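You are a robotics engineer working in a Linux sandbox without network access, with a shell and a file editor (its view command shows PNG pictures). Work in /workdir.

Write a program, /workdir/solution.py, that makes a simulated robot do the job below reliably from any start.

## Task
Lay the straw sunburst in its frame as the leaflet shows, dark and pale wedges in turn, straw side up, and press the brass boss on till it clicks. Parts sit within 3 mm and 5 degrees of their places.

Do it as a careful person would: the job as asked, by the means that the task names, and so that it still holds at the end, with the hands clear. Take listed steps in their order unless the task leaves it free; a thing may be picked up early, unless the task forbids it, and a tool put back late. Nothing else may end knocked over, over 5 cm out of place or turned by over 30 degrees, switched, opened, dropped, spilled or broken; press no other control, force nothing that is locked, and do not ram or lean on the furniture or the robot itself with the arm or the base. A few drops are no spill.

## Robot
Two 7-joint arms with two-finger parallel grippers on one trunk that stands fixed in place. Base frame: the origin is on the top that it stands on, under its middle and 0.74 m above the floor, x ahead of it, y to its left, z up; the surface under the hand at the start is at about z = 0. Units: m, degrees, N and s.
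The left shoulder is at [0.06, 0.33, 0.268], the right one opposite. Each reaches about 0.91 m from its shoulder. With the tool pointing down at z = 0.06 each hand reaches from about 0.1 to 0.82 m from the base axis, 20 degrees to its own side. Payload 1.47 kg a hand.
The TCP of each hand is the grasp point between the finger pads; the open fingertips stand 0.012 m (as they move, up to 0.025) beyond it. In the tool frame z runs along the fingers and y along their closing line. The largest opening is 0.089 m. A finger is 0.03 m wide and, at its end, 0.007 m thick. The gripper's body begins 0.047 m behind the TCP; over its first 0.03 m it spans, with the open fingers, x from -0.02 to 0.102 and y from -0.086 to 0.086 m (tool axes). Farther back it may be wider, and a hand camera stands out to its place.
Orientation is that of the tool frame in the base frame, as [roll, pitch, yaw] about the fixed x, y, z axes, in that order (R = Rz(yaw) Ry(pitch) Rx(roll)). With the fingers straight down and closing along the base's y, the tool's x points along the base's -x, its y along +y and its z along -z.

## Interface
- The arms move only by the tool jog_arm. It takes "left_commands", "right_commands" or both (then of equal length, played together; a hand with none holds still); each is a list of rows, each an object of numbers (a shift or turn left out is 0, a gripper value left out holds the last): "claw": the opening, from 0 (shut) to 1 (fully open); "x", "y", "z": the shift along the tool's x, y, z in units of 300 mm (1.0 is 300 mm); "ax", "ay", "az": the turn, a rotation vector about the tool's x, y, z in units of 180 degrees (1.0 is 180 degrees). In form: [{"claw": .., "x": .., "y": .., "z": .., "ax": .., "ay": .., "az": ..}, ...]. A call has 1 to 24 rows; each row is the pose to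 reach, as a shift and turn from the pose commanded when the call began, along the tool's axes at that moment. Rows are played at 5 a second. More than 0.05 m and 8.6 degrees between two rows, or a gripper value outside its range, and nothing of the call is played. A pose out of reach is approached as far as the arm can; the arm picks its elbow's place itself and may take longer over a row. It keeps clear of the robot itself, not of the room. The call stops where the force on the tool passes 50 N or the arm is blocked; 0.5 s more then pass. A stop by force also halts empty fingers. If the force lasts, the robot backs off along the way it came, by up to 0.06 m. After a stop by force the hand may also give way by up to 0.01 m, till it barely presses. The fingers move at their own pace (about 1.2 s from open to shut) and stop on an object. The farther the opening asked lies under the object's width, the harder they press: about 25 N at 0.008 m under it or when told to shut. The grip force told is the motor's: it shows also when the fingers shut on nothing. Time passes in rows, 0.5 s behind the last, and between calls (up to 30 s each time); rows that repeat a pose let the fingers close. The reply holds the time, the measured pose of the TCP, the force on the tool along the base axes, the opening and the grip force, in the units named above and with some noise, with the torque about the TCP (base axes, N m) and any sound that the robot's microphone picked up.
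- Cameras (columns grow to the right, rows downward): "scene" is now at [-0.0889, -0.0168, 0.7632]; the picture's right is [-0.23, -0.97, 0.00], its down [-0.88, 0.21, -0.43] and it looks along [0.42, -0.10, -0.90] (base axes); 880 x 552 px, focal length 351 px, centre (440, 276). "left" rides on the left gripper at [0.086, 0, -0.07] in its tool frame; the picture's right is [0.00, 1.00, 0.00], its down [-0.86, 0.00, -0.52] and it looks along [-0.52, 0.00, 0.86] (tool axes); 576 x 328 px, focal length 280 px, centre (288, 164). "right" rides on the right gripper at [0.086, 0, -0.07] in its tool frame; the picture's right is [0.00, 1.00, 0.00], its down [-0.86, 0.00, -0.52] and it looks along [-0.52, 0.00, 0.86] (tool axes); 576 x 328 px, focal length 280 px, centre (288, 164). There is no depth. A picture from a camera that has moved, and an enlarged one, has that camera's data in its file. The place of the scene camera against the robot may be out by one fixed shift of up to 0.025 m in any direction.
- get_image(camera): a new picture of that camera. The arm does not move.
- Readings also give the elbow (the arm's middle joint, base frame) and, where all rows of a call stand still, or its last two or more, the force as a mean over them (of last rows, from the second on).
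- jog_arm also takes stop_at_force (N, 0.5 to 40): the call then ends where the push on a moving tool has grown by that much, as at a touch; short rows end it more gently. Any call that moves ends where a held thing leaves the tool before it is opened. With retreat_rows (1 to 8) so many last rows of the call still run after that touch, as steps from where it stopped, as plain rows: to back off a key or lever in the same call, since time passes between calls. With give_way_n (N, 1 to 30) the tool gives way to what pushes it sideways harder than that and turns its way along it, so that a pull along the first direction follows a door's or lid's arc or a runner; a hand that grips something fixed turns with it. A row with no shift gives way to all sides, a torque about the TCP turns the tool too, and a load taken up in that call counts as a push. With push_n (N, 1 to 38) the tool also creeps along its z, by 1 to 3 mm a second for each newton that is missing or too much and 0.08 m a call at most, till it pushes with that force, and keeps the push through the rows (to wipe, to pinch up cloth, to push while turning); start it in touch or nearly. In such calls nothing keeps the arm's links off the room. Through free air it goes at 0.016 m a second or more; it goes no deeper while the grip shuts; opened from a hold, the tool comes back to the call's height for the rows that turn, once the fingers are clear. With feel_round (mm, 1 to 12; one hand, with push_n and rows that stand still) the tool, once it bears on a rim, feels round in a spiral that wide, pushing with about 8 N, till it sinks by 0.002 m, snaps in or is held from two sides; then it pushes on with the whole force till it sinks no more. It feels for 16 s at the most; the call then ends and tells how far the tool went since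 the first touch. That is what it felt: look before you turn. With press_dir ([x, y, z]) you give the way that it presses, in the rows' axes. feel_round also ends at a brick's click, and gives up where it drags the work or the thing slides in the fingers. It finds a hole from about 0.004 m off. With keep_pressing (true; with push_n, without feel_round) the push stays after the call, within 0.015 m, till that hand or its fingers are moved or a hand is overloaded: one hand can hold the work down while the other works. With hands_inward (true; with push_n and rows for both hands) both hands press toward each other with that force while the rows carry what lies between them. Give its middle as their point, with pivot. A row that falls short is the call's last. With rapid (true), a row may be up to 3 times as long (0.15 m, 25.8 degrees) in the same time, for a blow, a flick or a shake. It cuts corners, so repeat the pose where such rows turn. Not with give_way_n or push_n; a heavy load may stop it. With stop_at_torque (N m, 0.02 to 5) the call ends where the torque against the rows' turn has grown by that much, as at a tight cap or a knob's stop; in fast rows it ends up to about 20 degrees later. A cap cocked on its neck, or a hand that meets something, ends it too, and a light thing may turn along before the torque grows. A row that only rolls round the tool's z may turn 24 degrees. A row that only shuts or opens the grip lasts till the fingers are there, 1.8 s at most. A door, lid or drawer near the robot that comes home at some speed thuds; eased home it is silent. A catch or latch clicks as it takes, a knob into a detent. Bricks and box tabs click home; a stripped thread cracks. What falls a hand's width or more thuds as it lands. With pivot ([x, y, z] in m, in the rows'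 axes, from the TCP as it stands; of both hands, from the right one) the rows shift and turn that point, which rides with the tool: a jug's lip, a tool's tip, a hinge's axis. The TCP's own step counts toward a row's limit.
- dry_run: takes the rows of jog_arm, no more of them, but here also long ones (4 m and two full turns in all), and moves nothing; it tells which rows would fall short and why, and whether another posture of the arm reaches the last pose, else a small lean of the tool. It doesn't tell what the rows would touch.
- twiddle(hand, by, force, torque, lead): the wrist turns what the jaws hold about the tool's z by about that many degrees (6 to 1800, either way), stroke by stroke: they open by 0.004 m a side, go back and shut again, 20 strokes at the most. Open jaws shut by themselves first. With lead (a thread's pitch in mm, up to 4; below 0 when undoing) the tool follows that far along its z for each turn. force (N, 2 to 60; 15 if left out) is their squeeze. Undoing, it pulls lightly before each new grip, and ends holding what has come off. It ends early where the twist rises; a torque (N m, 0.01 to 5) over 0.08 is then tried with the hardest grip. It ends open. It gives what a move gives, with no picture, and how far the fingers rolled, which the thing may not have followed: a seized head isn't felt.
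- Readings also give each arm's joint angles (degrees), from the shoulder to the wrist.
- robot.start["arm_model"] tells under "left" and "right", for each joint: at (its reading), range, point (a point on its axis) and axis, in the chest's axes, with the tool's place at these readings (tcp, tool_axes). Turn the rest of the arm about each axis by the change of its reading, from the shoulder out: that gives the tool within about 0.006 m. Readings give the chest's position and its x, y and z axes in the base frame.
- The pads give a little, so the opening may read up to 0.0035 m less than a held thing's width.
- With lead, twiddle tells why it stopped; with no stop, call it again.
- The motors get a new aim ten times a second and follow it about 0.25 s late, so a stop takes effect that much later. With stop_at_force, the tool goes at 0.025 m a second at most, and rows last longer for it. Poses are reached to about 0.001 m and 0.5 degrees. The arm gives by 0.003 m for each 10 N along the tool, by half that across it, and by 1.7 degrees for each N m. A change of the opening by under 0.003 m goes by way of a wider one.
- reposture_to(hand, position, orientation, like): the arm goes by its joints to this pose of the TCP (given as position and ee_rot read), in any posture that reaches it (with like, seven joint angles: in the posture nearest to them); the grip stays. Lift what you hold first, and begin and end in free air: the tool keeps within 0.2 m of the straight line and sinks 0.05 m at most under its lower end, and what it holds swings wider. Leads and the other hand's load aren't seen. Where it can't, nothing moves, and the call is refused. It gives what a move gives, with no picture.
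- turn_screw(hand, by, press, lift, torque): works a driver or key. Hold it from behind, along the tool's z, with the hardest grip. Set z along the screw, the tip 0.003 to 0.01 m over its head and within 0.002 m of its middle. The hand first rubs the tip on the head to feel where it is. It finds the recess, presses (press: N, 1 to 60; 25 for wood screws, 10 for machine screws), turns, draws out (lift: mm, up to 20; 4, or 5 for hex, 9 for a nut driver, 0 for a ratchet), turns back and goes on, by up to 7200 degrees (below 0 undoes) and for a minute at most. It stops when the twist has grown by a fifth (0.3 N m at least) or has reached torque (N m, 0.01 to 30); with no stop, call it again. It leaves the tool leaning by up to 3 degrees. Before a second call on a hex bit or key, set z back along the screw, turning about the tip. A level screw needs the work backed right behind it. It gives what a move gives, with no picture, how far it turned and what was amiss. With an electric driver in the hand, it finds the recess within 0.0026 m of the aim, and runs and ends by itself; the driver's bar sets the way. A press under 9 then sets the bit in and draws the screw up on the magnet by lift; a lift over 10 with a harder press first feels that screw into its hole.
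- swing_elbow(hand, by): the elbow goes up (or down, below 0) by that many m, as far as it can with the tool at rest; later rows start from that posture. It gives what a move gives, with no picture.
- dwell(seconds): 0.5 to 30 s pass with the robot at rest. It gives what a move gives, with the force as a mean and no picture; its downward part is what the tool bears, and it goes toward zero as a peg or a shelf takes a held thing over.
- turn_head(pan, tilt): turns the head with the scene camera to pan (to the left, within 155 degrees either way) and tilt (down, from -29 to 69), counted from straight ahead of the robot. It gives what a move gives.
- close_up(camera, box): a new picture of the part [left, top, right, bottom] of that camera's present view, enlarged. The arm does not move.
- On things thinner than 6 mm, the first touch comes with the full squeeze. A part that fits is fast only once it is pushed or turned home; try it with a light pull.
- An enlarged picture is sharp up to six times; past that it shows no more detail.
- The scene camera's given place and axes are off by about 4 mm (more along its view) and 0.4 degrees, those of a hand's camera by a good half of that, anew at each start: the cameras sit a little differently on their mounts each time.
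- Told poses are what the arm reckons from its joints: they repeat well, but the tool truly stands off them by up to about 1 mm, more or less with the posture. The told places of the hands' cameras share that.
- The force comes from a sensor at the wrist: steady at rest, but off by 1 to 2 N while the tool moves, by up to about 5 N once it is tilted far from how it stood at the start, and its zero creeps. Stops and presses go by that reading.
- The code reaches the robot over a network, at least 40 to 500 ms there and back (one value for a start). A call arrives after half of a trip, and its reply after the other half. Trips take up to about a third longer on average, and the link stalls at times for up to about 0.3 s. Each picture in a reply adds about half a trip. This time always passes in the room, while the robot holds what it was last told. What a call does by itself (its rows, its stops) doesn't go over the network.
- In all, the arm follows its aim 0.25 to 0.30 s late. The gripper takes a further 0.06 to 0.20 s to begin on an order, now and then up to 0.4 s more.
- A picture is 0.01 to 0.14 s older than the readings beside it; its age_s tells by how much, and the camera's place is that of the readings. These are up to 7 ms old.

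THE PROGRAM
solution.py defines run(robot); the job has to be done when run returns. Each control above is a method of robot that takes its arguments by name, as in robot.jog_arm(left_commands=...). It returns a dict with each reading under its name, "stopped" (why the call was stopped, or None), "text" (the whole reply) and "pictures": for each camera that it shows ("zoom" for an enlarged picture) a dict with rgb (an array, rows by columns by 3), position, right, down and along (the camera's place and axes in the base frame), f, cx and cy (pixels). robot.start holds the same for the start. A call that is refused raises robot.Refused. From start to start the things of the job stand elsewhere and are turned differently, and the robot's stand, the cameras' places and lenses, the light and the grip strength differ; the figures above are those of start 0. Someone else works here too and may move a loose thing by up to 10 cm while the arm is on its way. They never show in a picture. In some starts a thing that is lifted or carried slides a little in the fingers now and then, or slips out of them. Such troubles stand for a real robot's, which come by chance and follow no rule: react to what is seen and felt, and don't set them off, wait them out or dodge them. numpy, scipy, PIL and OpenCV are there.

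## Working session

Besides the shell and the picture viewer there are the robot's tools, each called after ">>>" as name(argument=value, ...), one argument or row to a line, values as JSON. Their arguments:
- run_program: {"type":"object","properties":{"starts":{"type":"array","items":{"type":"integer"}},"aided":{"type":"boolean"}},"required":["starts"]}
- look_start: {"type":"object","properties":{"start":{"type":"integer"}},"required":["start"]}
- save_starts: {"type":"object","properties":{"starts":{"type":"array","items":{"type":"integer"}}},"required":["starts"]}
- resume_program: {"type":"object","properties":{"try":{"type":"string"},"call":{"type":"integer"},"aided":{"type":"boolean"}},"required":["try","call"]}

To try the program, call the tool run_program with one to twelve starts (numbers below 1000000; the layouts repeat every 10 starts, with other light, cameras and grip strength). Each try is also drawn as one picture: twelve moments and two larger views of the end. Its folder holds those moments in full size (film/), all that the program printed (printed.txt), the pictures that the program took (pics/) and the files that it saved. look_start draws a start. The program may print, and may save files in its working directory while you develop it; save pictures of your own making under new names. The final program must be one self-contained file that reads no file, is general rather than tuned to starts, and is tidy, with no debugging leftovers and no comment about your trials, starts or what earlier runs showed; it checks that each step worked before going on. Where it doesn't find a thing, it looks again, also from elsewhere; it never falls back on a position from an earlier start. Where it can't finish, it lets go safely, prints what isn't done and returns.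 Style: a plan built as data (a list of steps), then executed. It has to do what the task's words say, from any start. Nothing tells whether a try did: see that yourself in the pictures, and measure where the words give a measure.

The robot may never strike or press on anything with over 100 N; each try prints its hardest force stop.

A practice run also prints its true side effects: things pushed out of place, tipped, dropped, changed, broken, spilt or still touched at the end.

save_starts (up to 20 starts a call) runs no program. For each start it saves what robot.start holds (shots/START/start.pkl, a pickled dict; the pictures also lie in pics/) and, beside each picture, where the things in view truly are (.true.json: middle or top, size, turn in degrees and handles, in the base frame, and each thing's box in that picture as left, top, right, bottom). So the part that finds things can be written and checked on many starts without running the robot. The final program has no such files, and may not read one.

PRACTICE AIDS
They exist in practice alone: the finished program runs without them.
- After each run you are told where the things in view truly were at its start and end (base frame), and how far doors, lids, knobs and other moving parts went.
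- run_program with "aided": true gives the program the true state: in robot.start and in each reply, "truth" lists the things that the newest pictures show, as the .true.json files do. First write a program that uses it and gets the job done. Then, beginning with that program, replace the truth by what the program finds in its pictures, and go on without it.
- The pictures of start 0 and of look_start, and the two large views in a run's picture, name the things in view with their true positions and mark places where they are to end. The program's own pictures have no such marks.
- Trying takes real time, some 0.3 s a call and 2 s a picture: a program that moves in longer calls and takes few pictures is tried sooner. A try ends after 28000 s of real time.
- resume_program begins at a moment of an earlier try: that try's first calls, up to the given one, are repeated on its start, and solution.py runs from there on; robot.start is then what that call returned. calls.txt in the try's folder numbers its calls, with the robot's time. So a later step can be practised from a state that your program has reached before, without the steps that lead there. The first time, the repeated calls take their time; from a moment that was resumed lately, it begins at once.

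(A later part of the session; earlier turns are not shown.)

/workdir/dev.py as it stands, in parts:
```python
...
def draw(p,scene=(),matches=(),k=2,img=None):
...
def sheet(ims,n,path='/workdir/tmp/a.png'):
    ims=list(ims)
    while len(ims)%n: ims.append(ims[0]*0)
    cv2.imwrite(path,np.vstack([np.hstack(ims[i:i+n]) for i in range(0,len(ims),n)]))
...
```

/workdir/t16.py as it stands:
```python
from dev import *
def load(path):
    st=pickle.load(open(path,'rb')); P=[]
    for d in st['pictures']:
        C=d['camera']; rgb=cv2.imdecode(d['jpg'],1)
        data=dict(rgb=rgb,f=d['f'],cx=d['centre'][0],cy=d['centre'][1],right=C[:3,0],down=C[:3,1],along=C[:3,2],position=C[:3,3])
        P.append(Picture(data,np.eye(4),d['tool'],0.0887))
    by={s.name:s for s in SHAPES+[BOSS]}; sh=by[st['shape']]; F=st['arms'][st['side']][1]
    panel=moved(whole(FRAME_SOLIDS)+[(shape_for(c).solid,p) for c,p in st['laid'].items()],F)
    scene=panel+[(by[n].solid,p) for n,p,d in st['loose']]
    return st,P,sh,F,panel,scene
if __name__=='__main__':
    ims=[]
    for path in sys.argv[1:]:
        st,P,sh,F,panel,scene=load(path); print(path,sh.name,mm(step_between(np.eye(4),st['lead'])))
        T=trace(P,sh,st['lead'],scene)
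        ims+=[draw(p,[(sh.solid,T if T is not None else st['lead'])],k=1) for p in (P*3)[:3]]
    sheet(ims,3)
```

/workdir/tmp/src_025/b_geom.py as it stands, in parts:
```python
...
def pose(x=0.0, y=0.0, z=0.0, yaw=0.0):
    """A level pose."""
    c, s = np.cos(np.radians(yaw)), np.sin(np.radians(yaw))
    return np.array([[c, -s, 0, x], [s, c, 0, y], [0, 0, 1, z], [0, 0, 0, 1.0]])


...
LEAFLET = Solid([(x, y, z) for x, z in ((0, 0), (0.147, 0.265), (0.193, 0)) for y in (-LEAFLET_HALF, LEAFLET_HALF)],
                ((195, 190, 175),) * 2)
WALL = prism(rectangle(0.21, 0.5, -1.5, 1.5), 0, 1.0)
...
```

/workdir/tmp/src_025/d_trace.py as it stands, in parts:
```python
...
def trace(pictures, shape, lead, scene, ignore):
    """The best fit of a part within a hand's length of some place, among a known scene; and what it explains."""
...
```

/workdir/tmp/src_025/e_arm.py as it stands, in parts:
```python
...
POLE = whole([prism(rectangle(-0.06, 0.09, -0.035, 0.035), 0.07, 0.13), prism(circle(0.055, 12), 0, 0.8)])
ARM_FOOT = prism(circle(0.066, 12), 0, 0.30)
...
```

>>> run_program(
  starts=[101,105,106,112,114,118],
  aided=true,
)

```text
start 101: the program ran to its end; ended at 1382 s after 943 calls; force stops 0; side effects: none; picture: runs/025_start101/film.png
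truly, at the start (base frame, m): thin dark wedge middle [0.406, 0.158, 0.005], turned 82.0 degrees; thick pale wedge middle [0.533, -0.636, 0.009], turned 38.0 degrees; thin dark wedge middle [0.493, -0.49, 0.005], turned -1.0 degrees; thick pale wedge middle [0.461, -0.024, 0.009], turned -55.0 degrees; thick pale wedge middle [0.352, 0.03, 0.009], turned 31.0 degrees; thin dark wedge middle [0.448, 0.274, 0.005], turned -5.0 degrees; thick pale wedge middle [0.41, -0.413, 0.009], turned 0.0 degrees; thin dark wedge middle [0.103, -0.198, 0.005], turned -149.0 degrees; thick pale wedge middle [0.533, 0.179, 0.009], turned 164.0 degrees; thin dark wedge middle [0.129, -0.055, 0.005], turned -133.0 degrees; thick pale wedge middle [0.219, -0.347, 0.009], turned -170.0 degrees; thin dark wedge middle [0.385, 0.393, 0.005], turned 104.0 degrees; thick pale wedge middle [0.374, -0.612, 0.009], turned 0.0 degrees; thin dark wedge middle [0.391, -0.336, 0.005], turned 34.0 degrees; thick pale wedge middle [0.198, 0.33, 0.009], turned -120.0 degrees; brass boss middle [0.462, -0.24, 0.009], turned 160.0 degrees
truly, at the end (base frame, m): thin dark wedge middle [0.265, -0.219, 0.014], turned -113.0 degrees; thick pale wedge middle [0.3, -0.215, 0.018], turned -90.0 degrees; thin dark wedge middle [0.264, -0.06, 0.014], turned 113.0 degrees; thick pale wedge middle [0.354, -0.207, 0.018], turned -50.0 degrees; thin dark wedge middle [0.244, -0.105, 0.014], turned 150.0 degrees; thick pale wedge middle [0.246, -0.14, 0.018], turned -179.0 degrees; thin dark wedge middle [0.244, -0.175, 0.014], turned -150.0 degrees; thick pale wedge middle [0.354, -0.072, 0.018], turned 50.0 degrees; thin dark wedge middle [0.336, -0.061, 0.014], turned 67.0 degrees; thick pale wedge middle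 [0.3, -0.064, 0.018], turned 90.0 degrees; thin dark wedge middle [0.335, -0.219, 0.014], turned -67.0 degrees; thick pale wedge middle [0.246, -0.073, 0.018], turned 131.0 degrees; thin dark wedge middle [0.356, -0.175, 0.014], turned -30.0 degrees; thick pale wedge middle [0.354, -0.14, 0.018], turned -1.0 degrees; thin dark wedge middle [0.357, -0.105, 0.014], turned 30.0 degrees; thick pale wedge middle [0.246, -0.207, 0.018], turned -131.0 degrees
The wedge for cell 15: injected drop.
The wedge for cell 15: the left arm stopped short (stopped in row 7 (left hand): the held thing left the tool; the commanded pose is now the measured one).
The wedge for cell 3: it isn't where it was.
The wedge for cell 3: it has left the fingers.
The wedge for cell 3: injected drop.
The wedge for cell 5: injected drop.
The wedge for cell 5: injected drop.
The wedge for cell 5: the right arm stopped short (stopped in row 2 (right hand): the held thing left the tool; the commanded pose is now the measured one).
The wedge for cell 14: it doesn't go down into its cell.
The wedge for cell 12: injected drop.
The wedge for cell 8: injected drop.
The wedge for cell 10: the left arm stopped short (stopped in row 4 (left hand): the held thing left the tool; the commanded pose is now the measured one).
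The sunburst is laid and the boss has clicked home.

start 105: the program ran to its end; ended at 1215 s after 1223 calls; force stops 1, the hardest at 57 N; side effects: none; picture: runs/025_start105/film.png
truly, at the start (base frame, m): thin dark wedge middle [0.329, 0.205, 0.005], turned 7.0 degrees; thick pale wedge middle [0.139, -0.168, 0.009], turned 114.0 degrees; thick pale wedge middle [0.468, 0.038, 0.009], turned -148.0 degrees; thin dark wedge middle [0.442, -0.573, 0.005], turned 159.0 degrees; thick pale wedge middle [0.193, -0.041, 0.009], turned -109.0 degrees; thin dark wedge middle [0.572, 0.298, 0.005], turned -154.0 degrees; thick pale wedge middle [0.503, -0.464, 0.009], turned 17.0 degrees; thin dark wedge middle [0.452, -0.373, 0.005], turned 2.0 degrees; thick pale wedge middle [0.461, 0.167, 0.009], turned -111.0 degrees; thin dark wedge middle [0.226, 0.058, 0.005], turned -177.0 degrees; thin dark wedge middle [0.396, 0.33, 0.005], turned -171.0 degrees; thick pale wedge middle [0.621, -0.557, 0.009], turned -32.0 degrees; thin dark wedge middle [0.24, -0.42, 0.005], turned 91.0 degrees; thick pale wedge middle [0.247, 0.31, 0.009], turned 47.0 degrees; brass boss middle [0.495, -0.112, 0.009], turned -144.0 degrees; sunburst leaflet middle [0.678, -0.114, 0.133], turned -86.0 degrees
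truly, at the end (base frame, m): thin dark wedge middle [0.307, -0.212, 0.025], turned -18.0 degrees; thick pale wedge middle [0.139, -0.168, 0.009], turned 114.0 degrees; thin dark wedge middle [0.216, -0.658, 0.005], turned 38.0 degrees; thick pale wedge middle [0.468, 0.038, 0.009], turned -148.0 degrees; thin dark wedge middle [0.442, -0.573, 0.005], turned 159.0 degrees; thick pale wedge middle [0.193, -0.041, 0.009], turned -109.0 degrees; thin dark wedge middle [0.407, -0.154, 0.014], turned 30.0 degrees; thick pale wedge middle [0.503, -0.464, 0.009], turned 17.0 degrees; thin dark wedge middle [0.318, -0.271, 0.028], turned -114.0 degrees; thick pale wedge middle [0.461, 0.167, 0.009], turned -111.0 degrees; thin dark wedge middle [0.385, -0.269, 0.014], turned -67.0 degrees; thick pale wedge middle [0.207, -0.524, 0.009], turned 170.0 degrees; thin dark wedge middle [0.407, -0.226, 0.014], turned -30.0 degrees; thick pale wedge middle [0.621, -0.557, 0.009], turned -32.0 degrees; thin dark wedge middle [0.24, -0.42, 0.005], turned 91.0 degrees; thick pale wedge middle [0.247, 0.31, 0.009], turned 47.0 degrees
The wedge for cell 1: injected drop.
The wedge for cell 11: injected drop.
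The wedge for cell 11: the fingers met something on the way down.
The wedge for cell 11: it has slid too far in the fingers.
The wedge for cell 11: it can't be made out in the fingers.
The wedge for cell 11: it has slid too far in the fingers.
The wedge for cell 11: it can't be made out in the fingers.
The wedge for cell 11: injected drop.
The wedge for cell 11: the right arm stopped short (stopped in row 1 (right hand): the force on the tool passed its limit at 57 N (the readings are from after the stop); the commanded pose is now the measured one).
The wedge for cell 11: it has slid too far in the fingers.
The wedge for cell 11: it has slid too far in the fingers.
The wedge for cell 11: the right arm stopped short (stopped in row 3 (right hand): the held thing left the tool; the commanded pose is now the measured one).
The wedge for cell 11: the right arm stopped short (None).
The wedge for cell 11: injected drop.
The wedge for cell 11: injected drop.
Stopped: all attempts failed. Not done: lay the dark wedge of cell 11; lay the dark wedge of cell 7; lay the dark wedge of cell 9; lay the dark wedge of cell 3; lay the dark wedge of cell 5; lay the pale wedge of cell 2; lay the pale wedge of cell 0; lay the pale wedge of cell 14; lay the pale wedge of cell 12; lay the pale wedge of cell 4; lay the pale wedge of cell 6; lay the pale wedge of cell 8; lay the pale wedge of cell 10; check the panel; put the boss on; press the boss till it clicks; clear the hands.

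start 106: the program ran to its end; ended at 1774 s after 1107 calls; force stops 0; side effects: none; picture: runs/025_start106/film.png
truly, at the start (base frame, m): thin dark wedge middle [0.35, 0.074, 0.005], turned 2.0 degrees; thick pale wedge middle [0.321, -0.613, 0.009], turned 9.0 degrees; thin dark wedge middle [0.557, -0.675, 0.005], turned 176.0 degrees; thick pale wedge middle [0.428, -0.01, 0.009], turned -159.0 degrees; thick pale wedge middle [0.215, -0.178, 0.009], turned -81.0 degrees; thin dark wedge middle [0.372, 0.26, 0.005], turned -148.0 degrees; thick pale wedge middle [0.519, -0.529, 0.009], turned -101.0 degrees; thin dark wedge middle [0.469, -0.355, 0.005], turned 40.0 degrees; thick pale wedge middle [0.544, 0.226, 0.009], turned -7.0 degrees; thin dark wedge middle [0.16, 0.018, 0.005], turned 68.0 degrees; thick pale wedge middle [0.384, -0.469, 0.009], turned -170.0 degrees; thin dark wedge middle [0.5, 0.137, 0.005], turned -12.0 degrees; thin dark wedge middle [0.272, -0.375, 0.005], turned -14.0 degrees; thick pale wedge middle [0.239, 0.304, 0.009], turned 11.0 degrees; brass boss middle [0.493, -0.178, 0.009], turned 137.0 degrees; sunburst leaflet middle [0.681, -0.178, 0.133], turned -90.0 degrees
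truly, at the end (base frame, m): thin dark wedge middle [0.315, -0.269, 0.014], turned -113.0 degrees; thick pale wedge middle [0.35, -0.266, 0.018], turned -90.0 degrees; thin dark wedge middle [0.315, -0.111, 0.014], turned 113.0 degrees; thick pale wedge middle [0.405, -0.259, 0.018], turned -50.0 degrees; thin dark wedge middle [0.406, -0.225, 0.014], turned -30.0 degrees; thick pale wedge middle [0.403, -0.19, 0.018], turned 0.0 degrees; thin dark wedge middle [0.406, -0.155, 0.014], turned 30.0 degrees; thick pale wedge middle [0.404, -0.122, 0.018], turned 50.0 degrees; thin dark wedge middle [0.386, -0.111, 0.014], turned 67.0 degrees; thick pale wedge middle [0.35, -0.115, 0.018], turned 90.0 degrees; thin dark wedge middle [0.385, -0.269, 0.014], turned -67.0 degrees; thick pale wedge middle [0.295, -0.122, 0.018], turned 131.0 degrees; thin dark wedge middle [0.293, -0.154, 0.014], turned 150.0 degrees; thick pale wedge middle [0.297, -0.19, 0.018], turned 180.0 degrees; thin dark wedge middle [0.294, -0.226, 0.014], turned -150.0 degrees; thick pale wedge middle [0.296, -0.257, 0.018], turned -130.0 degrees
The wedge for cell 13: the fingers didn't get it.
The wedge for cell 9: it isn't where it was.
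The wedge for cell 14: injected drop.
The wedge for cell 14: injected drop.
The wedge for cell 14: injected drop.
The wedge for cell 12: the right arm stopped short (stopped in row 8 (right hand): the held thing left the tool; the commanded pose is now the measured one).
The wedge for cell 8: injected drop.
The wedge for cell 8: injected drop.
The sunburst is laid and the boss has clicked home.

start 112: the program ran to its end; ended at 2008 s after 1105 calls; force stops 0; side effects: none; picture: runs/025_start112/film.png
truly, at the start (base frame, m): thin dark wedge middle [0.23, 0.275, 0.005], turned 107.0 degrees; thick pale wedge middle [0.331, -0.641, 0.009], turned 62.0 degrees; thin dark wedge middle [0.447, -0.58, 0.005], turned 93.0 degrees; thick pale wedge middle [0.484, 0.014, 0.009], turned -39.0 degrees; thin dark wedge middle [0.556, -0.577, 0.005], turned 105.0 degrees; thick pale wedge middle [0.196, -0.21, 0.009], turned -70.0 degrees; thin dark wedge middle [0.532, 0.232, 0.005], turned -166.0 degrees; thick pale wedge middle [0.352, -0.385, 0.009], turned -26.0 degrees; thin dark wedge middle [0.505, -0.379, 0.005], turned 52.0 degrees; thick pale wedge middle [0.586, 0.131, 0.009], turned 174.0 degrees; thin dark wedge middle [0.244, 0.114, 0.005], turned -103.0 degrees; thick pale wedge middle [0.289, -0.531, 0.009], turned -7.0 degrees; thin dark wedge middle [0.553, 0.336, 0.005], turned -150.0 degrees; thick pale wedge middle [0.467, -0.707, 0.009], turned 70.0 degrees; thin dark wedge middle [0.232, -0.393, 0.005], turned 62.0 degrees; thick pale wedge middle [0.37, 0.226, 0.009], turned -75.0 degrees
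truly, at the end (base frame, m): thin dark wedge middle [0.386, -0.11, 0.014], turned 67.0 degrees; thick pale wedge middle [0.35, -0.115, 0.018], turned 90.0 degrees; thin dark wedge middle [0.385, -0.269, 0.014], turned -68.0 degrees; thick pale wedge middle [0.296, -0.123, 0.018], turned 130.0 degrees; thin dark wedge middle [0.293, -0.154, 0.014], turned 150.0 degrees; thick pale wedge middle [0.297, -0.19, 0.018], turned -180.0 degrees; thin dark wedge middle [0.294, -0.225, 0.014], turned -150.0 degrees; thick pale wedge middle [0.404, -0.122, 0.018], turned 50.0 degrees; thin dark wedge middle [0.314, -0.269, 0.014], turned -113.0 degrees; thick pale wedge middle [0.35, -0.266, 0.018], turned -90.0 degrees; thin dark wedge middle [0.315, -0.111, 0.014], turned 113.0 degrees; thick pale wedge middle [0.405, -0.258, 0.018], turned -50.0 degrees; thin dark wedge middle [0.406, -0.225, 0.014], turned -30.0 degrees; thick pale wedge middle [0.403, -0.19, 0.018], turned 0.0 degrees; thin dark wedge middle [0.407, -0.154, 0.014], turned 30.0 degrees; thick pale wedge middle [0.296, -0.257, 0.018], turned -130.0 degrees
The wedge for cell 1: injected drop.
The wedge for cell 13: injected drop.
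The wedge for cell 11: injected drop.
The wedge for cell 11: injected drop.
The wedge for cell 7: injected drop.
The wedge for cell 9: injected drop.
The wedge for cell 5: injected drop.
The wedge for cell 0: injected drop.
The wedge for cell 14: injected drop.
The wedge for cell 8: injected drop.
The wedge for cell 8: the fingers didn't get it.
The boss: injected drop.
The sunburst is laid and the boss has clicked home.

start 114: the program ran to its end; ended at 3570 s after 2074 calls; force stops 3, the hardest at 53 N; side effects: none; picture: runs/025_start114/film.png
truly, at the start (base frame, m): thick pale wedge middle [0.237, -0.398, 0.009], turned 164.0 degrees; thin dark wedge middle [0.392, -0.392, 0.005], turned -178.0 degrees; thick pale wedge middle [0.505, -0.008, 0.009], turned -30.0 degrees; thick pale wedge middle [0.512, 0.185, 0.009], turned -176.0 degrees; thin dark wedge middle [0.572, 0.332, 0.005], turned 148.0 degrees; thick pale wedge middle [0.577, -0.347, 0.009], turned 175.0 degrees; thin dark wedge middle [0.406, -0.279, 0.005], turned 6.0 degrees; thick pale wedge middle [0.301, 0.322, 0.009], turned 4.0 degrees; thin dark wedge middle [0.105, 0.127, 0.005], turned 11.0 degrees; thick pale wedge middle [0.401, -0.525, 0.009], turned -12.0 degrees; thin dark wedge middle [0.379, 0.201, 0.005], turned -139.0 degrees; thick pale wedge middle [0.645, -0.483, 0.009], turned 9.0 degrees; thin dark wedge middle [0.209, -0.102, 0.005], turned -119.0 degrees; thick pale wedge middle [0.412, 0.087, 0.009], turned 177.0 degrees; brass boss middle [0.524, -0.146, 0.009], turned 97.0 degrees; sunburst leaflet middle [0.686, -0.037, 0.133], turned -92.0 degrees
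truly, at the end (base frame, m): thin dark wedge middle [0.386, -0.011, 0.014], turned 67.0 degrees; thick pale wedge middle [0.351, -0.013, 0.018], turned 90.0 degrees; thin dark wedge middle [0.315, -0.011, 0.014], turned 113.0 degrees; thick pale wedge middle [0.405, -0.159, 0.019], turned -51.0 degrees; thin dark wedge middle [0.294, -0.055, 0.014], turned 150.0 degrees; thick pale wedge middle [0.404, -0.09, 0.018], turned 0.0 degrees; thin dark wedge middle [0.294, -0.125, 0.014], turned -151.0 degrees; thick pale wedge middle [0.296, -0.158, 0.018], turned -130.0 degrees; thin dark wedge middle [0.315, -0.17, 0.014], turned -113.0 degrees; thick pale wedge middle [0.35, -0.166, 0.018], turned -90.0 degrees; thin dark wedge middle [0.385, -0.169, 0.014], turned -68.0 degrees; thick pale wedge middle [0.296, -0.023, 0.018], turned 131.0 degrees; thin dark wedge middle [0.406, -0.125, 0.014], turned -30.0 degrees; thick pale wedge middle [0.296, -0.091, 0.018], turned -180.0 degrees; thin dark wedge middle [0.406, -0.054, 0.014], turned 30.0 degrees; thick pale wedge middle [0.404, -0.023, 0.018], turned 50.0 degrees
The wedge for cell 1: the fingers didn't get it.
The wedge for cell 15: it has left the fingers.
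The wedge for cell 15: injected drop.
The wedge for cell 13: the right arm stopped short (stopped in row 7 (right hand): the held thing left the tool; the commanded pose is now the measured one).
The wedge for cell 7: it has left the fingers.
The wedge for cell 7: injected drop.
The wedge for cell 7: injected drop.
The wedge for cell 9: it isn't where it was.
The wedge for cell 3: injected drop.
The wedge for cell 5: injected drop.
The wedge for cell 5: it has slid too far in the fingers.
The wedge for cell 2: injected drop.
The wedge for cell 0: injected drop.
The wedge for cell 6: injected drop.
The wedge for cell 8: injected drop.
The wedge for cell 10: injected drop.
The wedge for cell 10: injected drop.
The wedge for cell 10: injected drop.
The boss: injected drop.
The boss: the right arm stopped short (stopped in row 1 (right hand): the force on the tool passed its limit at 53 N (the readings are from after the stop); the commanded pose is now the measured one).
The boss: the right arm stopped short (None).
The boss: it isn't where it was.
The boss: the right arm stopped short (stopped in row 1 (right hand): the force on the tool passed its limit at 52 N (the readings are from after the stop); the commanded pose is now the measured one).
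The boss: injected drop.
The boss: the left arm stopped short (None).
The boss: the left arm stopped short (None).
The boss: the fingertips didn't meet its top.
The boss: the left arm stopped short (stopped in row 1 (left hand): the force on the tool passed its limit at 53 N (the readings are from after the stop); the commanded pose is now the measured one).
The boss: it doesn't go onto the pin.
The boss: it doesn't go onto the pin.
The boss: injected drop.
The boss: injected drop.
The boss: it doesn't go onto the pin.
The boss: it doesn't go onto the pin.
The boss: injected drop.
Stopped: all attempts failed. Not done: put the boss on; press the boss till it clicks; clear the hands.

start 118: the program ran to its end; ended at 1271 s after 851 calls; force stops 0; side effects: none; picture: runs/025_start118/film.png
truly, at the start (base frame, m): thin dark wedge middle [0.35, 0.363, 0.005], turned -139.0 degrees; thick pale wedge middle [0.28, -0.408, 0.009], turned 178.0 degrees; thin dark wedge middle [0.446, -0.484, 0.005], turned -177.0 degrees; thick pale wedge middle [0.192, -0.114, 0.009], turned -96.0 degrees; thick pale wedge middle [0.345, 0.061, 0.009], turned -173.0 degrees; thin dark wedge middle [0.534, 0.022, 0.005], turned -75.0 degrees; thick pale wedge middle [0.545, -0.376, 0.009], turned -66.0 degrees; thin dark wedge middle [0.366, -0.312, 0.005], turned -18.0 degrees; thick pale wedge middle [0.489, 0.233, 0.009], turned -85.0 degrees; thin dark wedge middle [0.193, 0.097, 0.005], turned -90.0 degrees; thin dark wedge middle [0.445, 0.068, 0.005], turned 121.0 degrees; thick pale wedge middle [0.53, -0.575, 0.009], turned -139.0 degrees; thin dark wedge middle [0.11, -0.177, 0.005], turned 63.0 degrees; thick pale wedge middle [0.243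, 0.238, 0.009], turned -33.0 degrees; brass boss middle [0.49, -0.209, 0.009], turned 59.0 degrees; sunburst leaflet middle [0.679, -0.076, 0.133], turned -90.0 degrees
truly, at the end (base frame, m): thin dark wedge middle [0.315, -0.22, 0.014], turned -113.0 degrees; thick pale wedge middle [0.35, -0.216, 0.018], turned -90.0 degrees; thin dark wedge middle [0.385, -0.219, 0.014], turned -67.0 degrees; thick pale wedge middle [0.296, -0.072, 0.018], turned 130.0 degrees; thin dark wedge middle [0.406, -0.175, 0.014], turned -29.0 degrees; thick pale wedge middle [0.297, -0.14, 0.018], turned 180.0 degrees; thin dark wedge middle [0.294, -0.176, 0.014], turned -150.0 degrees; thick pale wedge middle [0.404, -0.073, 0.018], turned 50.0 degrees; thin dark wedge middle [0.386, -0.06, 0.014], turned 67.0 degrees; thick pale wedge middle [0.35, -0.064, 0.018], turned 90.0 degrees; thin dark wedge middle [0.315, -0.06, 0.014], turned 113.0 degrees; thick pale wedge middle [0.404, -0.207, 0.018], turned -49.0 degrees; thin dark wedge middle [0.293, -0.104, 0.014], turned 150.0 degrees; thick pale wedge middle [0.403, -0.14, 0.018], turned 0.0 degrees; thin dark wedge middle [0.406, -0.105, 0.014], turned 30.0 degrees; thick pale wedge middle [0.296, -0.207, 0.018], turned -130.0 degrees
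The wedge for cell 1: it isn't where it was.
The wedge for cell 11: injected drop.
The wedge for cell 7: injected drop.
The wedge for cell 0: injected drop.
The wedge for cell 6: injected drop.
The wedge for cell 6: injected drop.
The wedge for cell 6: injected drop.
The boss: injected drop.
The boss: the right arm stopped short (stopped in row 2 (right hand): the held thing left the tool; the commanded pose is now the measured one).
The sunburst is laid and the boss has clicked home.
```

```bash
cd /workdir && cat lg.sh && awk '/===== 11/,0' runs/025_start105/log.txt | grep -v "review\|stock\|  dry\| no \|frame " | cut -c1-210 | head -130
```

```text
#!/bin/bash
# lg.sh RUN : brief log
grep -v -E '\] (stock|frame|choices|no |fit )' runs/$1*/log.txt | cut -c1-${2:-170}
[275s #157 w494] ===== 11
[275s #157 w494] part dark wedge 3 [342.5  205.75   0.     0.     0.     6.5 ] 1.54
[275s #157 w494] choices left lay 20
[284s #161 w506] chosen lay 0.0 (0, 0) grip [-15.    -1.27 -29.  ] open 12.0 twist -31.49
[286s #163 w510] fit 0.85 112 [ 0.77  0.14 -0.    0.   -0.   -0.26] [np.float64(0.39864661654135336)]
[286s #163 w510] choices left lay 20
[286s #164 w511] chosen lay 0.0 (0, 0) grip [-15.    -1.27 -29.  ] open 12.0 twist -32.06
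[293s #168 w519] gripped 32.77 33.6 [ 0.6  -0.2   0.1  -0.2   0.   -0.01] [  6.2  -6.9  20.4 164.8   6.9  21.7  27.1]
[300s #171 w533] INJECTED DROP True
[301s #172 w536] TROUBLE injected drop
[304s #173 w539] fallen [ 333.75 -193.02   74.35   24.5   -24.43  -87.8 ] [ 335.11 -113.28   67.98]
[323s #185 w569] case 2 dark wedge 3
[323s #185 w574] traced [-0.18 -0.18 -0.21 -0.23] [ -0.22  -0.27  -0.28  -0.28 -11.4 ] [0.18 0.24 0.21 0.21 0.02] 11 lie 0 tilt 8.15 [ 414.57 -285.82   18.77] -47.18
[338s #194 w597] case 3 dark wedge 3
[338s #194 w602] traced [-0.17 -0.19 -0.18 -0.19] [ -0.86  -0.73  -1.33  -0.7  -11.68] [0.85 0.46 0.61 0.52 0.01] 100 lie 0 tilt 16.03 [ 387.19 -283.23   17.8 ] -66.51
[338s #194 w602] part dark wedge 3 [ 462.5 -373.     0.     0.     0.     1.5] 1.99
[338s #194 w603] choices right lay 12
[338s #195 w608] chosen lay 0.5 (0, 0) grip [-19.    -1.33 -29.1 ] open 8.0 twist -7.76
[346s #197 w615] fit 0.99 139 [ 0.14  0.4   0.    0.   -0.    0.27] [np.float64(0.5685714285714285)]
[346s #197 w615] choices right lay 12
[346s #198 w616] chosen lay 0.5 (0, 0) grip [-19.    -1.33 -29.1 ] open 8.0 twist -7.92
[354s #203 w626] TROUBLE the fingers met something on the way down
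[365s #213 w645] case 4 dark wedge 3
[365s #213 w651] traced [2.15 2.15 2.14 2.14] [ 2.08  2.08  2.08  2.08 -3.92] [0.98 0.98 0.98 0.98 0.1 ] 391 lie 0 tilt 0.0 [ 411.31 -375.44   -0.  ] 1.13
[365s #213 w651] off seat 11 [156.02 214.71   9.  ]
[365s #213 w651] part dark wedge 3 [ 411.31 -375.44   -0.      0.     -0.      1.13] 1.0
[365s #213 w651] choices right lay 12
[365s #214 w658] chosen lay 0.5 (0, 0) grip [-11.    -1.29 -28.88] open 8.0 twist -8.54
[382s #221 w677] gripped 34.41 34.8 [ 0.4   0.44 -0.92  0.1  -0.1   0.03] [ -4.7   1.5  -2.7 154.9   0.3  23.8  -8.9]
[388s #224 w690] held 0.66 125 [ 0.95  0.23 -0.05 -0.02  0.02 -0.14] tilt 0.28 op 34.8
[392s #227 w700] held 0.59 89 [-0.49 -0.25 -0.26 -0.02  6.98  0.1 ] tilt 6.59 op 34.5
[395s #231 w710] held 0.64 83 [-1.33 -0.08  0.09  0.02  7.14 -0.2 ] tilt 7.14 op 34.5
[399s #235 w720] held 0.52 88 [ 0.01 -0.13  0.01  0.04  0.01 -0.17] tilt 0.37 op 34.5
[404s #239 w729] down 10.52 -0.3 [  2.99  -0.5  -13.19  -0.15  -0.34  -0.05] [-18.8 -13.   41.5 161.8  -1.9  37.6 135.4]
[406s #241 w734] held 0.5 83 [ 0.09 -0.06  0.02 -0.02  0.01  0.06] tilt 0.38 op 34.5
[406s #241 w734] TROUBLE it has slid too far in the fingers
[408s #244 w741] aside [ 340.   -440.      0.      0.     -0.   -136.76]
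[415s #247 w754] put down 1.38
[421s #251 w763] part dark wedge 3 [ 340.11 -439.08    0.     -0.     -0.   -136.74] 3.0
[421s #251 w763] choices right lay 20
[421s #252 w763] chosen lay 1.0 (0, 0) grip [-23.    -1.21 -29.18] open 12.0 twist 119.2
[423s #254 w767] fit 0.99 140 [ 0.68  0.28 -0.    0.   -0.   -0.23] [np.float64(0.5808450704225352)]
[423s #254 w767] choices right lay 20
[423s #255 w768] chosen lay 1.0 (0, 0) grip [-23.    -1.21 -29.18] open 12.0 twist 118.53
[431s #261 w778] gripped 29.86 30.3 [ 0.54  0.17 -0.12 -0.4   0.1  -0.33] [-34.4  -3.5  17.2 160.9   3.1  22.9 115.8]
[435s #264 w787] held 0.69 130 [-0.36  0.25  0.01 -0.01  0.01 -0.22] tilt 0.31 op 30.3
[440s #269 w800] held 0.67 101 [-0.72 -0.   -1.64 -0.02  9.66  0.06] tilt 9.48 op 30.3
[444s #273 w809] held 0.53 75 [-0.7  -0.01 -1.81 -0.04  6.08  0.17] tilt 5.95 op 30.3
[448s #277 w819] held 0.53 73 [-0.82  0.13 -1.23 -0.12  3.85  0.45] tilt 4.21 op 30.3
[453s #281 w830] down 11.34 -0.3 [  4.65   0.09 -13.56   0.33  -0.1    0.18] [-23.   -6.8  48.5 156.1 -11.3  43.6 147.6]
[454s #283 w836] held 0.44 63 [-1.02 -0.4  -0.38  0.11  0.   -0.31] tilt 0.4 op 30.3
[454s #283 w836] TROUBLE it can't be made out in the fingers
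[457s #286 w844] aside [ 340.   -440.      0.     -0.      0.   -135.85]
[463s #289 w859] put down 2.91
[468s #293 w867] part dark wedge 3 [ 340.75 -439.2     0.     -0.     -0.   -136.01] 3.0
[468s #293 w867] choices right lay 20
[468s #294 w868] chosen lay 1.0 (0, 0) grip [ -7.    -1.33 -28.79] open 12.0 twist 115.86
[470s #296 w873] fit 1.0 138 [ 0.77  0.19 -0.    0.   -0.   -0.24] [np.float64(0.5776811594202897)]
[470s #296 w873] choices right lay 20
[470s #297 w874] chosen lay 1.0 (0, 0) grip [ -7.    -1.33 -28.79] open 12.0 twist 115.18
[477s #301 w885] gripped 35.68 36.3 [ 0.54  0.12 -0.51 -0.   -0.    0.01] [-36.3  -4.9  16.8 162.7   3.8  22.1 112.4]
[480s #304 w894] held 0.7 132 [ 0.46  0.24 -0.03 -0.02  0.02 -0.12] tilt 0.28 op 36.3
[486s #309 w910] held 0.67 96 [-0.38 -0.17  1.01 -0.01  7.35  0.23] tilt 7.87 op 36.3
[488s #311 w916] held 0.87 131 [-1.9   0.51  1.66  0.04  8.99 -0.37] tilt 8.66 op 36.3
[491s #314 w926] held 0.59 90 [ 0.36  0.06 -0.13 -0.03  0.01  0.1 ] tilt 0.16 op 36.0
[496s #318 w937] down 10.08 -0.3 [  4.44  -0.95 -12.33   0.17  -0.16  -0.28] [-23.9 -12.4  47.2 161.2  -3.9  38.7 137.6]
[497s #320 w942] held 0.55 84 [ 0.21  0.18  0.06 -0.02  0.01  0.05] tilt 0.41 op 36.0
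[497s #320 w943] TROUBLE it has slid too far in the fingers
[500s #323 w950] aside [ 340.   -420.      0.      0.     -0.     47.09]
[512s #327 w976] put down 3.71
[516s #331 w986] part dark wedge 3 [ 339.74 -420.25    0.      0.      0.     47.19] 3.0
[516s #331 w986] choices left lay 20
[530s #376 w1100] choices right shift 20
[540s #380 w1114] chosen shift 0.0 (0, 0) grip [-15.    -1.27 -26.3 ] open 12.0 twist -67.67
[543s #382 w1119] fit 0.98 139 [ 0.57  0.47 -0.    0.   -0.    0.34] [np.float64(0.5456338028169014)]
[543s #382 w1120] choices right shift 20
[543s #383 w1123] chosen shift 0.0 (0, 0) grip [-15.    -1.27 -26.3 ] open 12.0 twist -68.02
[553s #389 w1137] gripped 32.77 32.7 [-0.35 -0.17  0.   -0.2   0.2  -0.11] [  3.3  -7.8 -26.4 166.2  -9.5  20.9 -61.7]
[555s #391 w1143] aside [ 340.   -420.      0.      0.      0.     47.19]
[560s #394 w1156] put down 0.09
[566s #398 w1167] part dark wedge 3 [ 340.25 -420.45    0.      0.      0.     47.2 ] 3.0
[566s #398 w1167] choices left lay 20
[577s #443 w1279] choices right shift 20
[588s #447 w1292] chosen shift 1.0 (0, 0) grip [-23.    -1.21 -26.48] open 12.0 twist -69.18
[590s #449 w1297] fit 1.0 144 [ 0.3   0.53  0.    0.   -0.   -0.14] [np.float64(0.5788888888888888)]
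[590s #449 w1298] choices right shift 20
[590s #450 w1301] chosen shift 1.0 (0, 0) grip [-23.    -1.21 -26.48] open 12.0 twist -68.95
[600s #456 w1316] gripped 29.86 30.0 [ 0.28 -0.5  -0.02 -0.1  -0.    0.11] [  2.8  -8.4 -27.4 166.5 -10.8  21.3 -61.2]
[601s #458 w1322] aside [ 340.   -420.      0.      0.      0.     47.19]
[607s #461 w1333] put down 0.09
[612s #465 w1344] part dark wedge 3 [ 340.57 -419.19    0.      0.      0.     47.5 ] 3.0
[612s #465 w1344] choices left lay 20
[625s #510 w1457] choices left shift 20
[632s #552 w1520] choices right lay 20
[642s #556 w1531] chosen lay 1.5 (0, 0) grip [-27.    -1.28 -29.25] open 12.0 twist -69.98
[644s #558 w1537] fit 1.0 120 [ 0.59  0.65 -0.   -0.   -0.   -0.39] [np.float64(0.69)]
[644s #558 w1537] choices right lay 20
[644s #559 w1538] chosen lay 1.5 (0, 0) grip [-27.    -1.28 -29.25] open 12.0 twist -70.21
[653s #565 w1553] gripped 28.39 28.5 [-0.08  0.06 -0.55 -0.1  -0.3   0.11] [  2.1  -9.6 -27.8 166.6 -12.6  22.4 -61.2]
[660s #569 w1571] held 0.67 131 [ 0.58 -0.05 -0.01 -0.    0.   -0.11] tilt 0.36 op 28.5
[664s #572 w1582] held 0.68 105 [-0.87  0.29 -2.45 -0.01  9.72 -0.07] tilt 9.72 op 28.5
[668s #576 w1593] held 0.37 72 [-0.68 -0.02 -0.12 -0.04 -0.    0.29] tilt 0.3 op 28.5
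[668s #576 w1593] TROUBLE it can't be made out in the fingers
[671s #579 w1602] aside [ 340.   -440.     -0.      0.      0.   -136.51]
[678s #582 w1615] put down -0.21
[684s #586 w1624] part dark wedge 3 [ 340.56 -438.8     0.     -0.     -0.   -136.79] 3.0
[684s #586 w1624] choices left lay 20
[699s #631 w1701] choices left shift 20
[707s #673 w1761] choices right lay 20
[716s #677 w1773] chosen lay 1.5 (180, 0) grip [-15.    -1.27 -29.  ] open 12.0 twist -61.99
[718s #679 w1778] fit 0.95 163 [ 0.83 -0.11 -0.    0.    0.    0.42] [np.float64(0.7138095238095239)]
[718s #679 w1778] choices right lay 20
[718s #680 w1779] chosen lay 1.5 (180, 0) grip [-15.    -1.27 -29.  ] open 12.0 twist -63.28
[728s #686 w1791] gripped 32.77 32.7 [ 0.27 -0.09 -0.1  -0.2   0.2   0.02] [  3.5  -4.6 -23.5 162.2  -4.8  21.8 -59.9]
[732s #688 w1800] INJECTED DROP False
[733s #689 w1803] TROUBLE injected drop
[736s #690 w1807] fallen [ 320.13 -332.4    41.08    0.05    0.17 -120.58] [ 329.95 -385.83   41.19]
[746s #700 w1829] case 5 dark wedge 3
[746s #700 w1835] traced [2.53 2.55 2.55 2.55] [ 2.52  2.52  2.53  2.52 -8.89] [0.83 0.83 0.83 0.83 0.06] 399 lie 0 tilt 21.11 [ 322.2  -339.92   12.6 ] -115.62
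[746s #700 w1835] off seat 11 [58.6  39.06 28.59]
[746s #700 w1835] part dark wedge 3 [ 322.2  -339.92   12.6    13.88   20.8  -112.64] 1.0
[746s #700 w1835] choices right lay 20
[746s #701 w1843] chosen lay 2.0 (0, 0) grip [-31.    -1.34 -29.32] open 12.0 twist 116.76
[762s #708 w1860] gripped 26.92 27.3 [-0.16 -0.89 -0.5   0.13  0.2   0.11] [-17.7 -11.5   8.5 163.6  38.5  37.6  72.1]
[765s #711 w1869] held 0.68 132 [ 0.57 -0.17  0.07 -0.    0.01 -0.83] tilt 0.31 op 27.3
[771s #716 w1885] held 0.72 111 [-1.3   0.28 -1.72 -0.13 10.98  0.22] tilt 11.09 op 27.3
[775s #720 w1898] held 0.54 81 [-0.74 -0.23 -2.65  0.08  5.27 -0.79] tilt 5.07 op 26.7
[778s #722 w1905]   >> jog_arm stops so far: 1, the hardest at 57 N
[778s #722 w1905] TROUBLE the right arm stopped short (stopped in row 1 (right hand): the force on the tool passed its limit at 57 N (the readings are from after the stop); the commanded pose is now the measure
[779s #723 w1909]   >> jog_arm stops so far: 1, the hardest at 57 N
```

View /workdir/runs/025_start105/film.png

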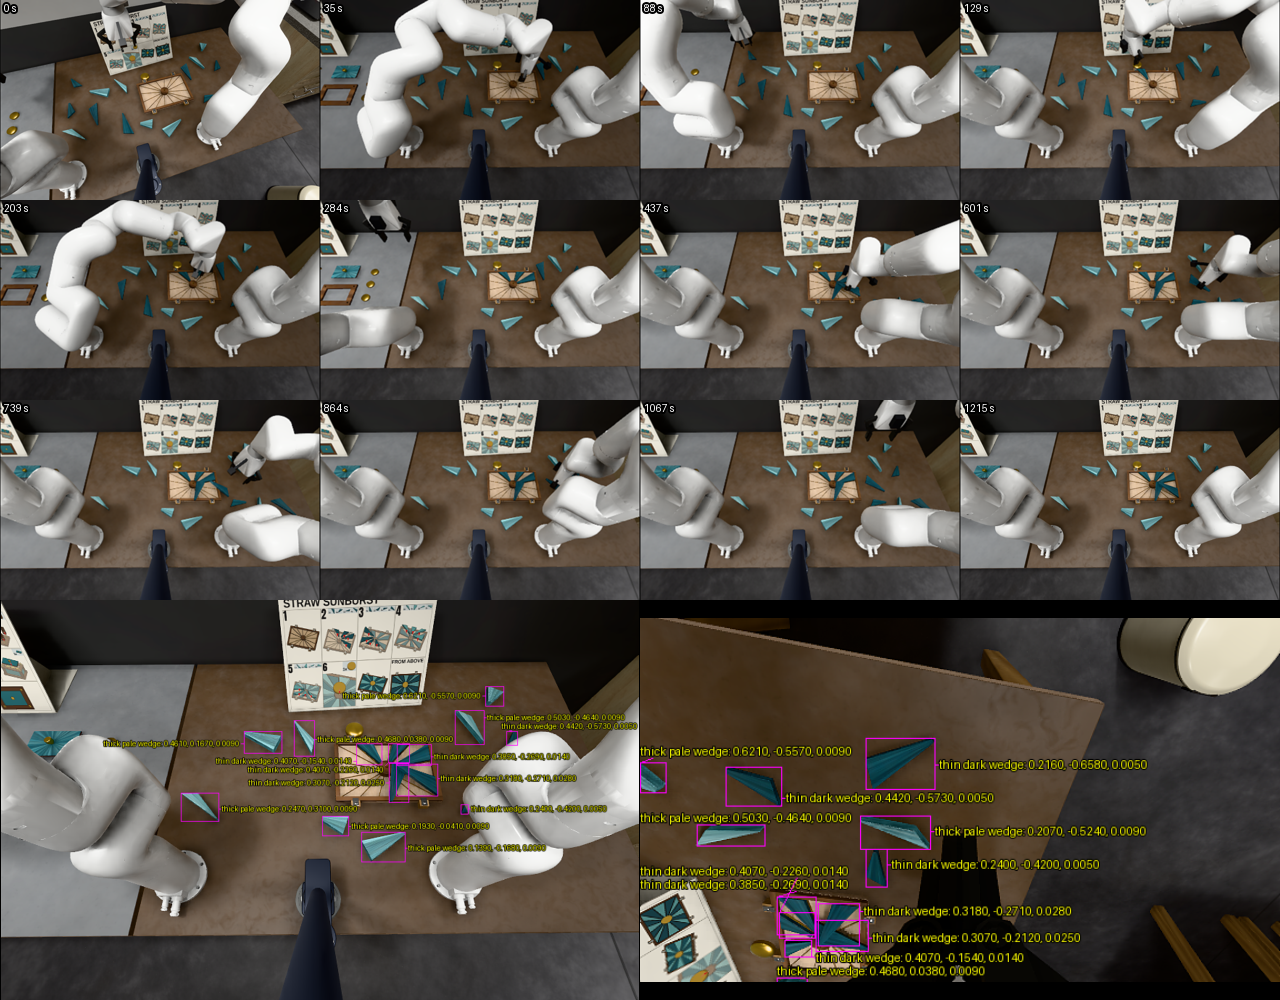

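```bash
cd /workdir && export OMP_NUM_THREADS=1 && cat > t31.py <<'E'
import dev as D
from t16 import *
ims=[]
for path in sys.argv[1:]:
    st,P,sh,F,panel,scene=load(path); L=st['leaflet']
    ign=POLE+[(ARM_FOOT,pose(.06,y)) for y in (.33,-.33)]+[(LEAFLET,L),(WALL,pose(*L[:2,3]))]
    print(path,sh.name,(st['lead'][:3,3]*1e3).round())
    for t in (st['truth'][-1] or []):
        if np.hypot(*(np.array(t['centre'][:2])-F[:2,3]))<0.13 and t['name']!='x' and (abs(t['centre'][2]-.014)>.0015 and abs(t['centre'][2]-.018)>.0015): print('   ',t['name'],t['centre'],t['yaw'],t['tilt'])
    f,w=trace(P,sh,st['lead'],scene,ign)
    ims+=[draw(p,[(sh.solid,f.place)],k=1) for p in (P*3)[:3]]
sheet(ims,3)
E
python t31.py runs/025_start105/case_0[23].pkl
```

```text
runs/025_start105/case_02.pkl dark wedge 3 [ 335. -113.   68.]
    thin dark wedge [0.321, -0.194, 0.025] -68.0 90
traced [-0.18 -0.17 -0.2  -0.23] [ -0.18  -0.26  -0.22  -0.29 -11.4 ] [0.21 0.26 0.19 0.13 0.02] 7 lie 0 tilt 6.45 [ 417.1  -290.12   19.52] -47.09
runs/025_start105/case_03.pkl dark wedge 3 [ 335. -113.   68.]
    thin dark wedge [0.321, -0.194, 0.025] -68.0 90
traced [-0.18 -0.17 -0.18 -0.19] [ -1.16  -0.86  -1.33  -0.7  -11.68] [0.6  0.85 0.61 0.52 0.01] 100 lie 0 tilt 16.03 [ 387.19 -283.23   17.8 ] -66.51
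```

View /workdir/tmp/a.png

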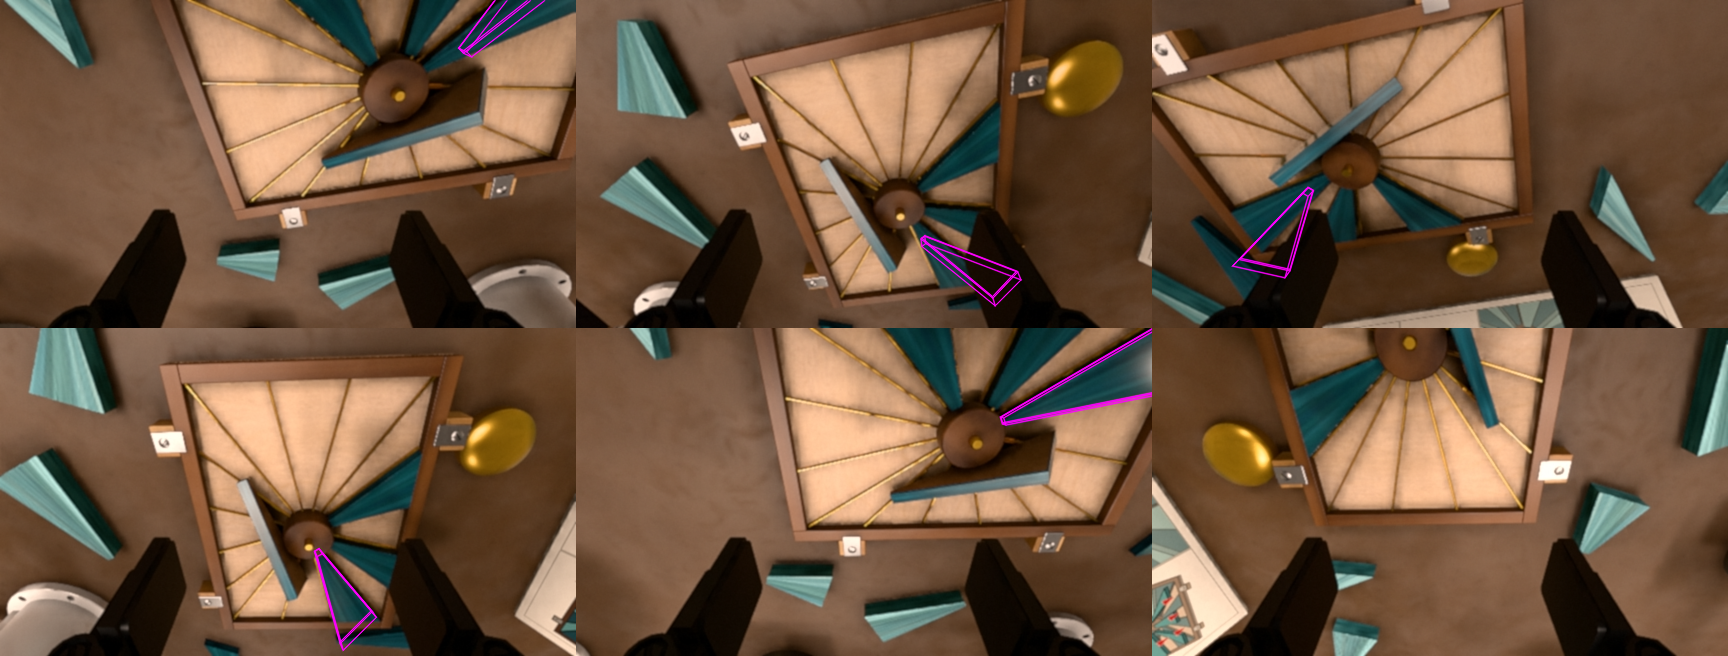

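```bash
cd /workdir && export OMP_NUM_THREADS=1 && grep -n "class Solid" -A75 src/b_geom.py; grep -n CORK_COLOUR src/*.py; python - <<'E'
from t16 import *
st,P,sh,F,panel,scene=load('runs/025_start105/case_02.pkl')
for i,pts in enumerate([[(460,105),(420,130),(440,132),(360,152),(483,95)],[(295,220),(325,245),(262,180),(300,240)],[(200,125),(150,160),(240,90)]]):
    print([P[i].smooth[y,x].round().tolist() for x,y in pts])
st,P,sh,F,panel,scene=load('runs/025_start105/case_03.pkl')
print([P[0].smooth[y,x].round().tolist() for x,y in [(255,180),(265,200),(285,250),(290,225)]])
E
```

```text
70:class Solid:
71-    """A convex body: its corners, face planes and sharp edges.
72-
73-    `paint` holds the colour of a face that looks up and that of one in the shade. A glossy face
74-    mirrors what lies behind it where the sine of the angle of view is less than `mirrors_under`.
75-    """
76-
77-    def __init__(self, corners, paint=(UNKNOWN, UNKNOWN), underside=None, mirrors_under=0.0):
78-        self.corners, self.mirrors_under = np.asarray(corners, float), mirrors_under
79-        hull = ConvexHull(self.corners)
80-        _, first = np.unique(np.round(hull.equations, 5) + 0.0, axis=0, return_index=True)
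81-        self.planes, self.triangles = hull.equations[first], self.corners[hull.simplices]
82-        self.palette = np.array([*paint, *(underside or paint)], float)
83-        edges = {}
84-        for face, neighbours in enumerate(hull.neighbors):
85-            for k, other in enumerate(neighbours):
86-                normals = hull.equations[[face, other], :3]
87-                if normals[0] @ normals[1] < np.cos(np.radians(20)):
88-                    edges[tuple(sorted(np.delete(hull.simplices[face], k)))] = True
89-        self.edges = self.corners[np.array(list(edges))]
90-
91-    def shades(self, places):
92-        """For each face, its row in the palette when the solid has a pose (or each of several)."""
93-        return (places[..., 2, :3] @ self.planes[:, :3].T < 0.5) + 2 * (self.planes[:, 2] < -0.3)
94-
95-    def entry(self, eye, rays):
96-        """Where rays from an eye (in the solid's axes) enter it: distance and face."""
97-        slopes = rays @ self.planes[:, :3].T
98-        slopes[np.abs(slopes) < 1e-9] = 1e-9
99-        reach = -(self.planes[:, :3] @ eye + self.planes[:, 3]) / slopes
100-        front = np.where(slopes < 0, reach, -np.inf)
101-        enter, leave = front.max(1), np.where(slopes > 0, reach, np.inf).min(1)
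102-        return np.where((enter < leave) & (enter > 0), enter, np.inf), front.argmax(1)
103-
104-    def gaps(self, place, points):
105-        """About how far each of some points lies outside the solid when it has a pose."""
106-        normals = self.planes[:, :3] @ place[:3, :3].T
107-        return ((points - place[:3, 3]) @ normals.T + self.planes[:, 3]).max(-1)
108-
109-    @cache
110-    def skin(self, count):
111-        """Points spread evenly over the surface, and the face that each lies on."""
112-        a, b, c = self.triangles.transpose(1, 0, 2)
113-        areas, index = np.linalg.norm(np.cross(b - a, c - a), axis=1).cumsum(), np.arange(count) + 0.5
114-        k = np.searchsorted(areas, index / count * areas[-1])
115-        out, across = np.sqrt(index * 0.7549 % 1)[:, None], (index * 0.5698 % 1)[:, None]
116-        points = a[k] + out * (b[k] - a[k] + across * (c[k] - b[k]))
117-        return points, (points @ self.planes[:, :3].T + self.planes[:, 3]).argmax(1)
118-
119-    def lying_on(self, down, centre):
120-        """The axes of the solid as it lies on the face that looks some way: z is up, the origin under a centre."""
121-        face = self.planes[(self.planes[:, :3] @ down).argmax()]
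122-        up = -face[:3]
123-        ahead = unit((1, 0, 0) - up[0] * up)
124-        axes = np.eye(4)
125-        axes[:3] = np.c_[ahead, np.cross(up, ahead), up, centre + up * (face[:3] @ centre + face[3])]
126-        return axes
127-
128-
129-def prism(outline, low, high, *paints):
130-    return Solid([(x, y, z) for z in (low, high) for x, y in outline], *paints)
131-
132-
133-def rectangle(x0, x1, y0, y1):
134-    return np.array([(x0, y0), (x1, y0), (x1, y1), (x0, y1)])
135-
136-
137-def circle(radius, count=24):
138-    angles = np.arange(count) * 2 * np.pi / count
139-    return radius * np.c_[np.cos(angles), np.sin(angles)]
140-
141-
142-def dotted(outline, spacing):
143-    """Points all round an outline."""
144-    sides = np.roll(outline, -1, axis=0) - outline
145-    counts = np.ceil(np.linalg.norm(sides, axis=1) / spacing).astype(int)
src/b_geom.py:67:TABLE_COLOUR, CORK_COLOUR = (100, 76, 56), (205, 165, 128)
src/b_geom.py:233:                           straw, (CORK_COLOUR, (110, 80, 55)), mirrors_under=0.1)
src/c_vision.py:138:    by_teal = ((teal[2] * teal[3] < 0) & (teal[2:].max(0) > 25) & (colour != CORK_COLOUR).any(2).all(0)
[[58.0, 33.0, 6.0], [69.0, 74.0, 70.0], [95.0, 115.0, 116.0], [62.0, 96.0, 100.0], [105.0, 90.0, 76.0]]
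[[48.0, 24.0, 4.0], [45.0, 24.0, 4.0], [184.0, 176.0, 168.0], [125.0, 137.0, 136.0]]
[[85.0, 105.0, 107.0], [56.0, 104.0, 112.0], [104.0, 120.0, 121.0]]
[[200.0, 191.0, 182.0], [174.0, 169.0, 162.0], [105.0, 135.0, 139.0], [38.0, 15.0, 1.0]]
```

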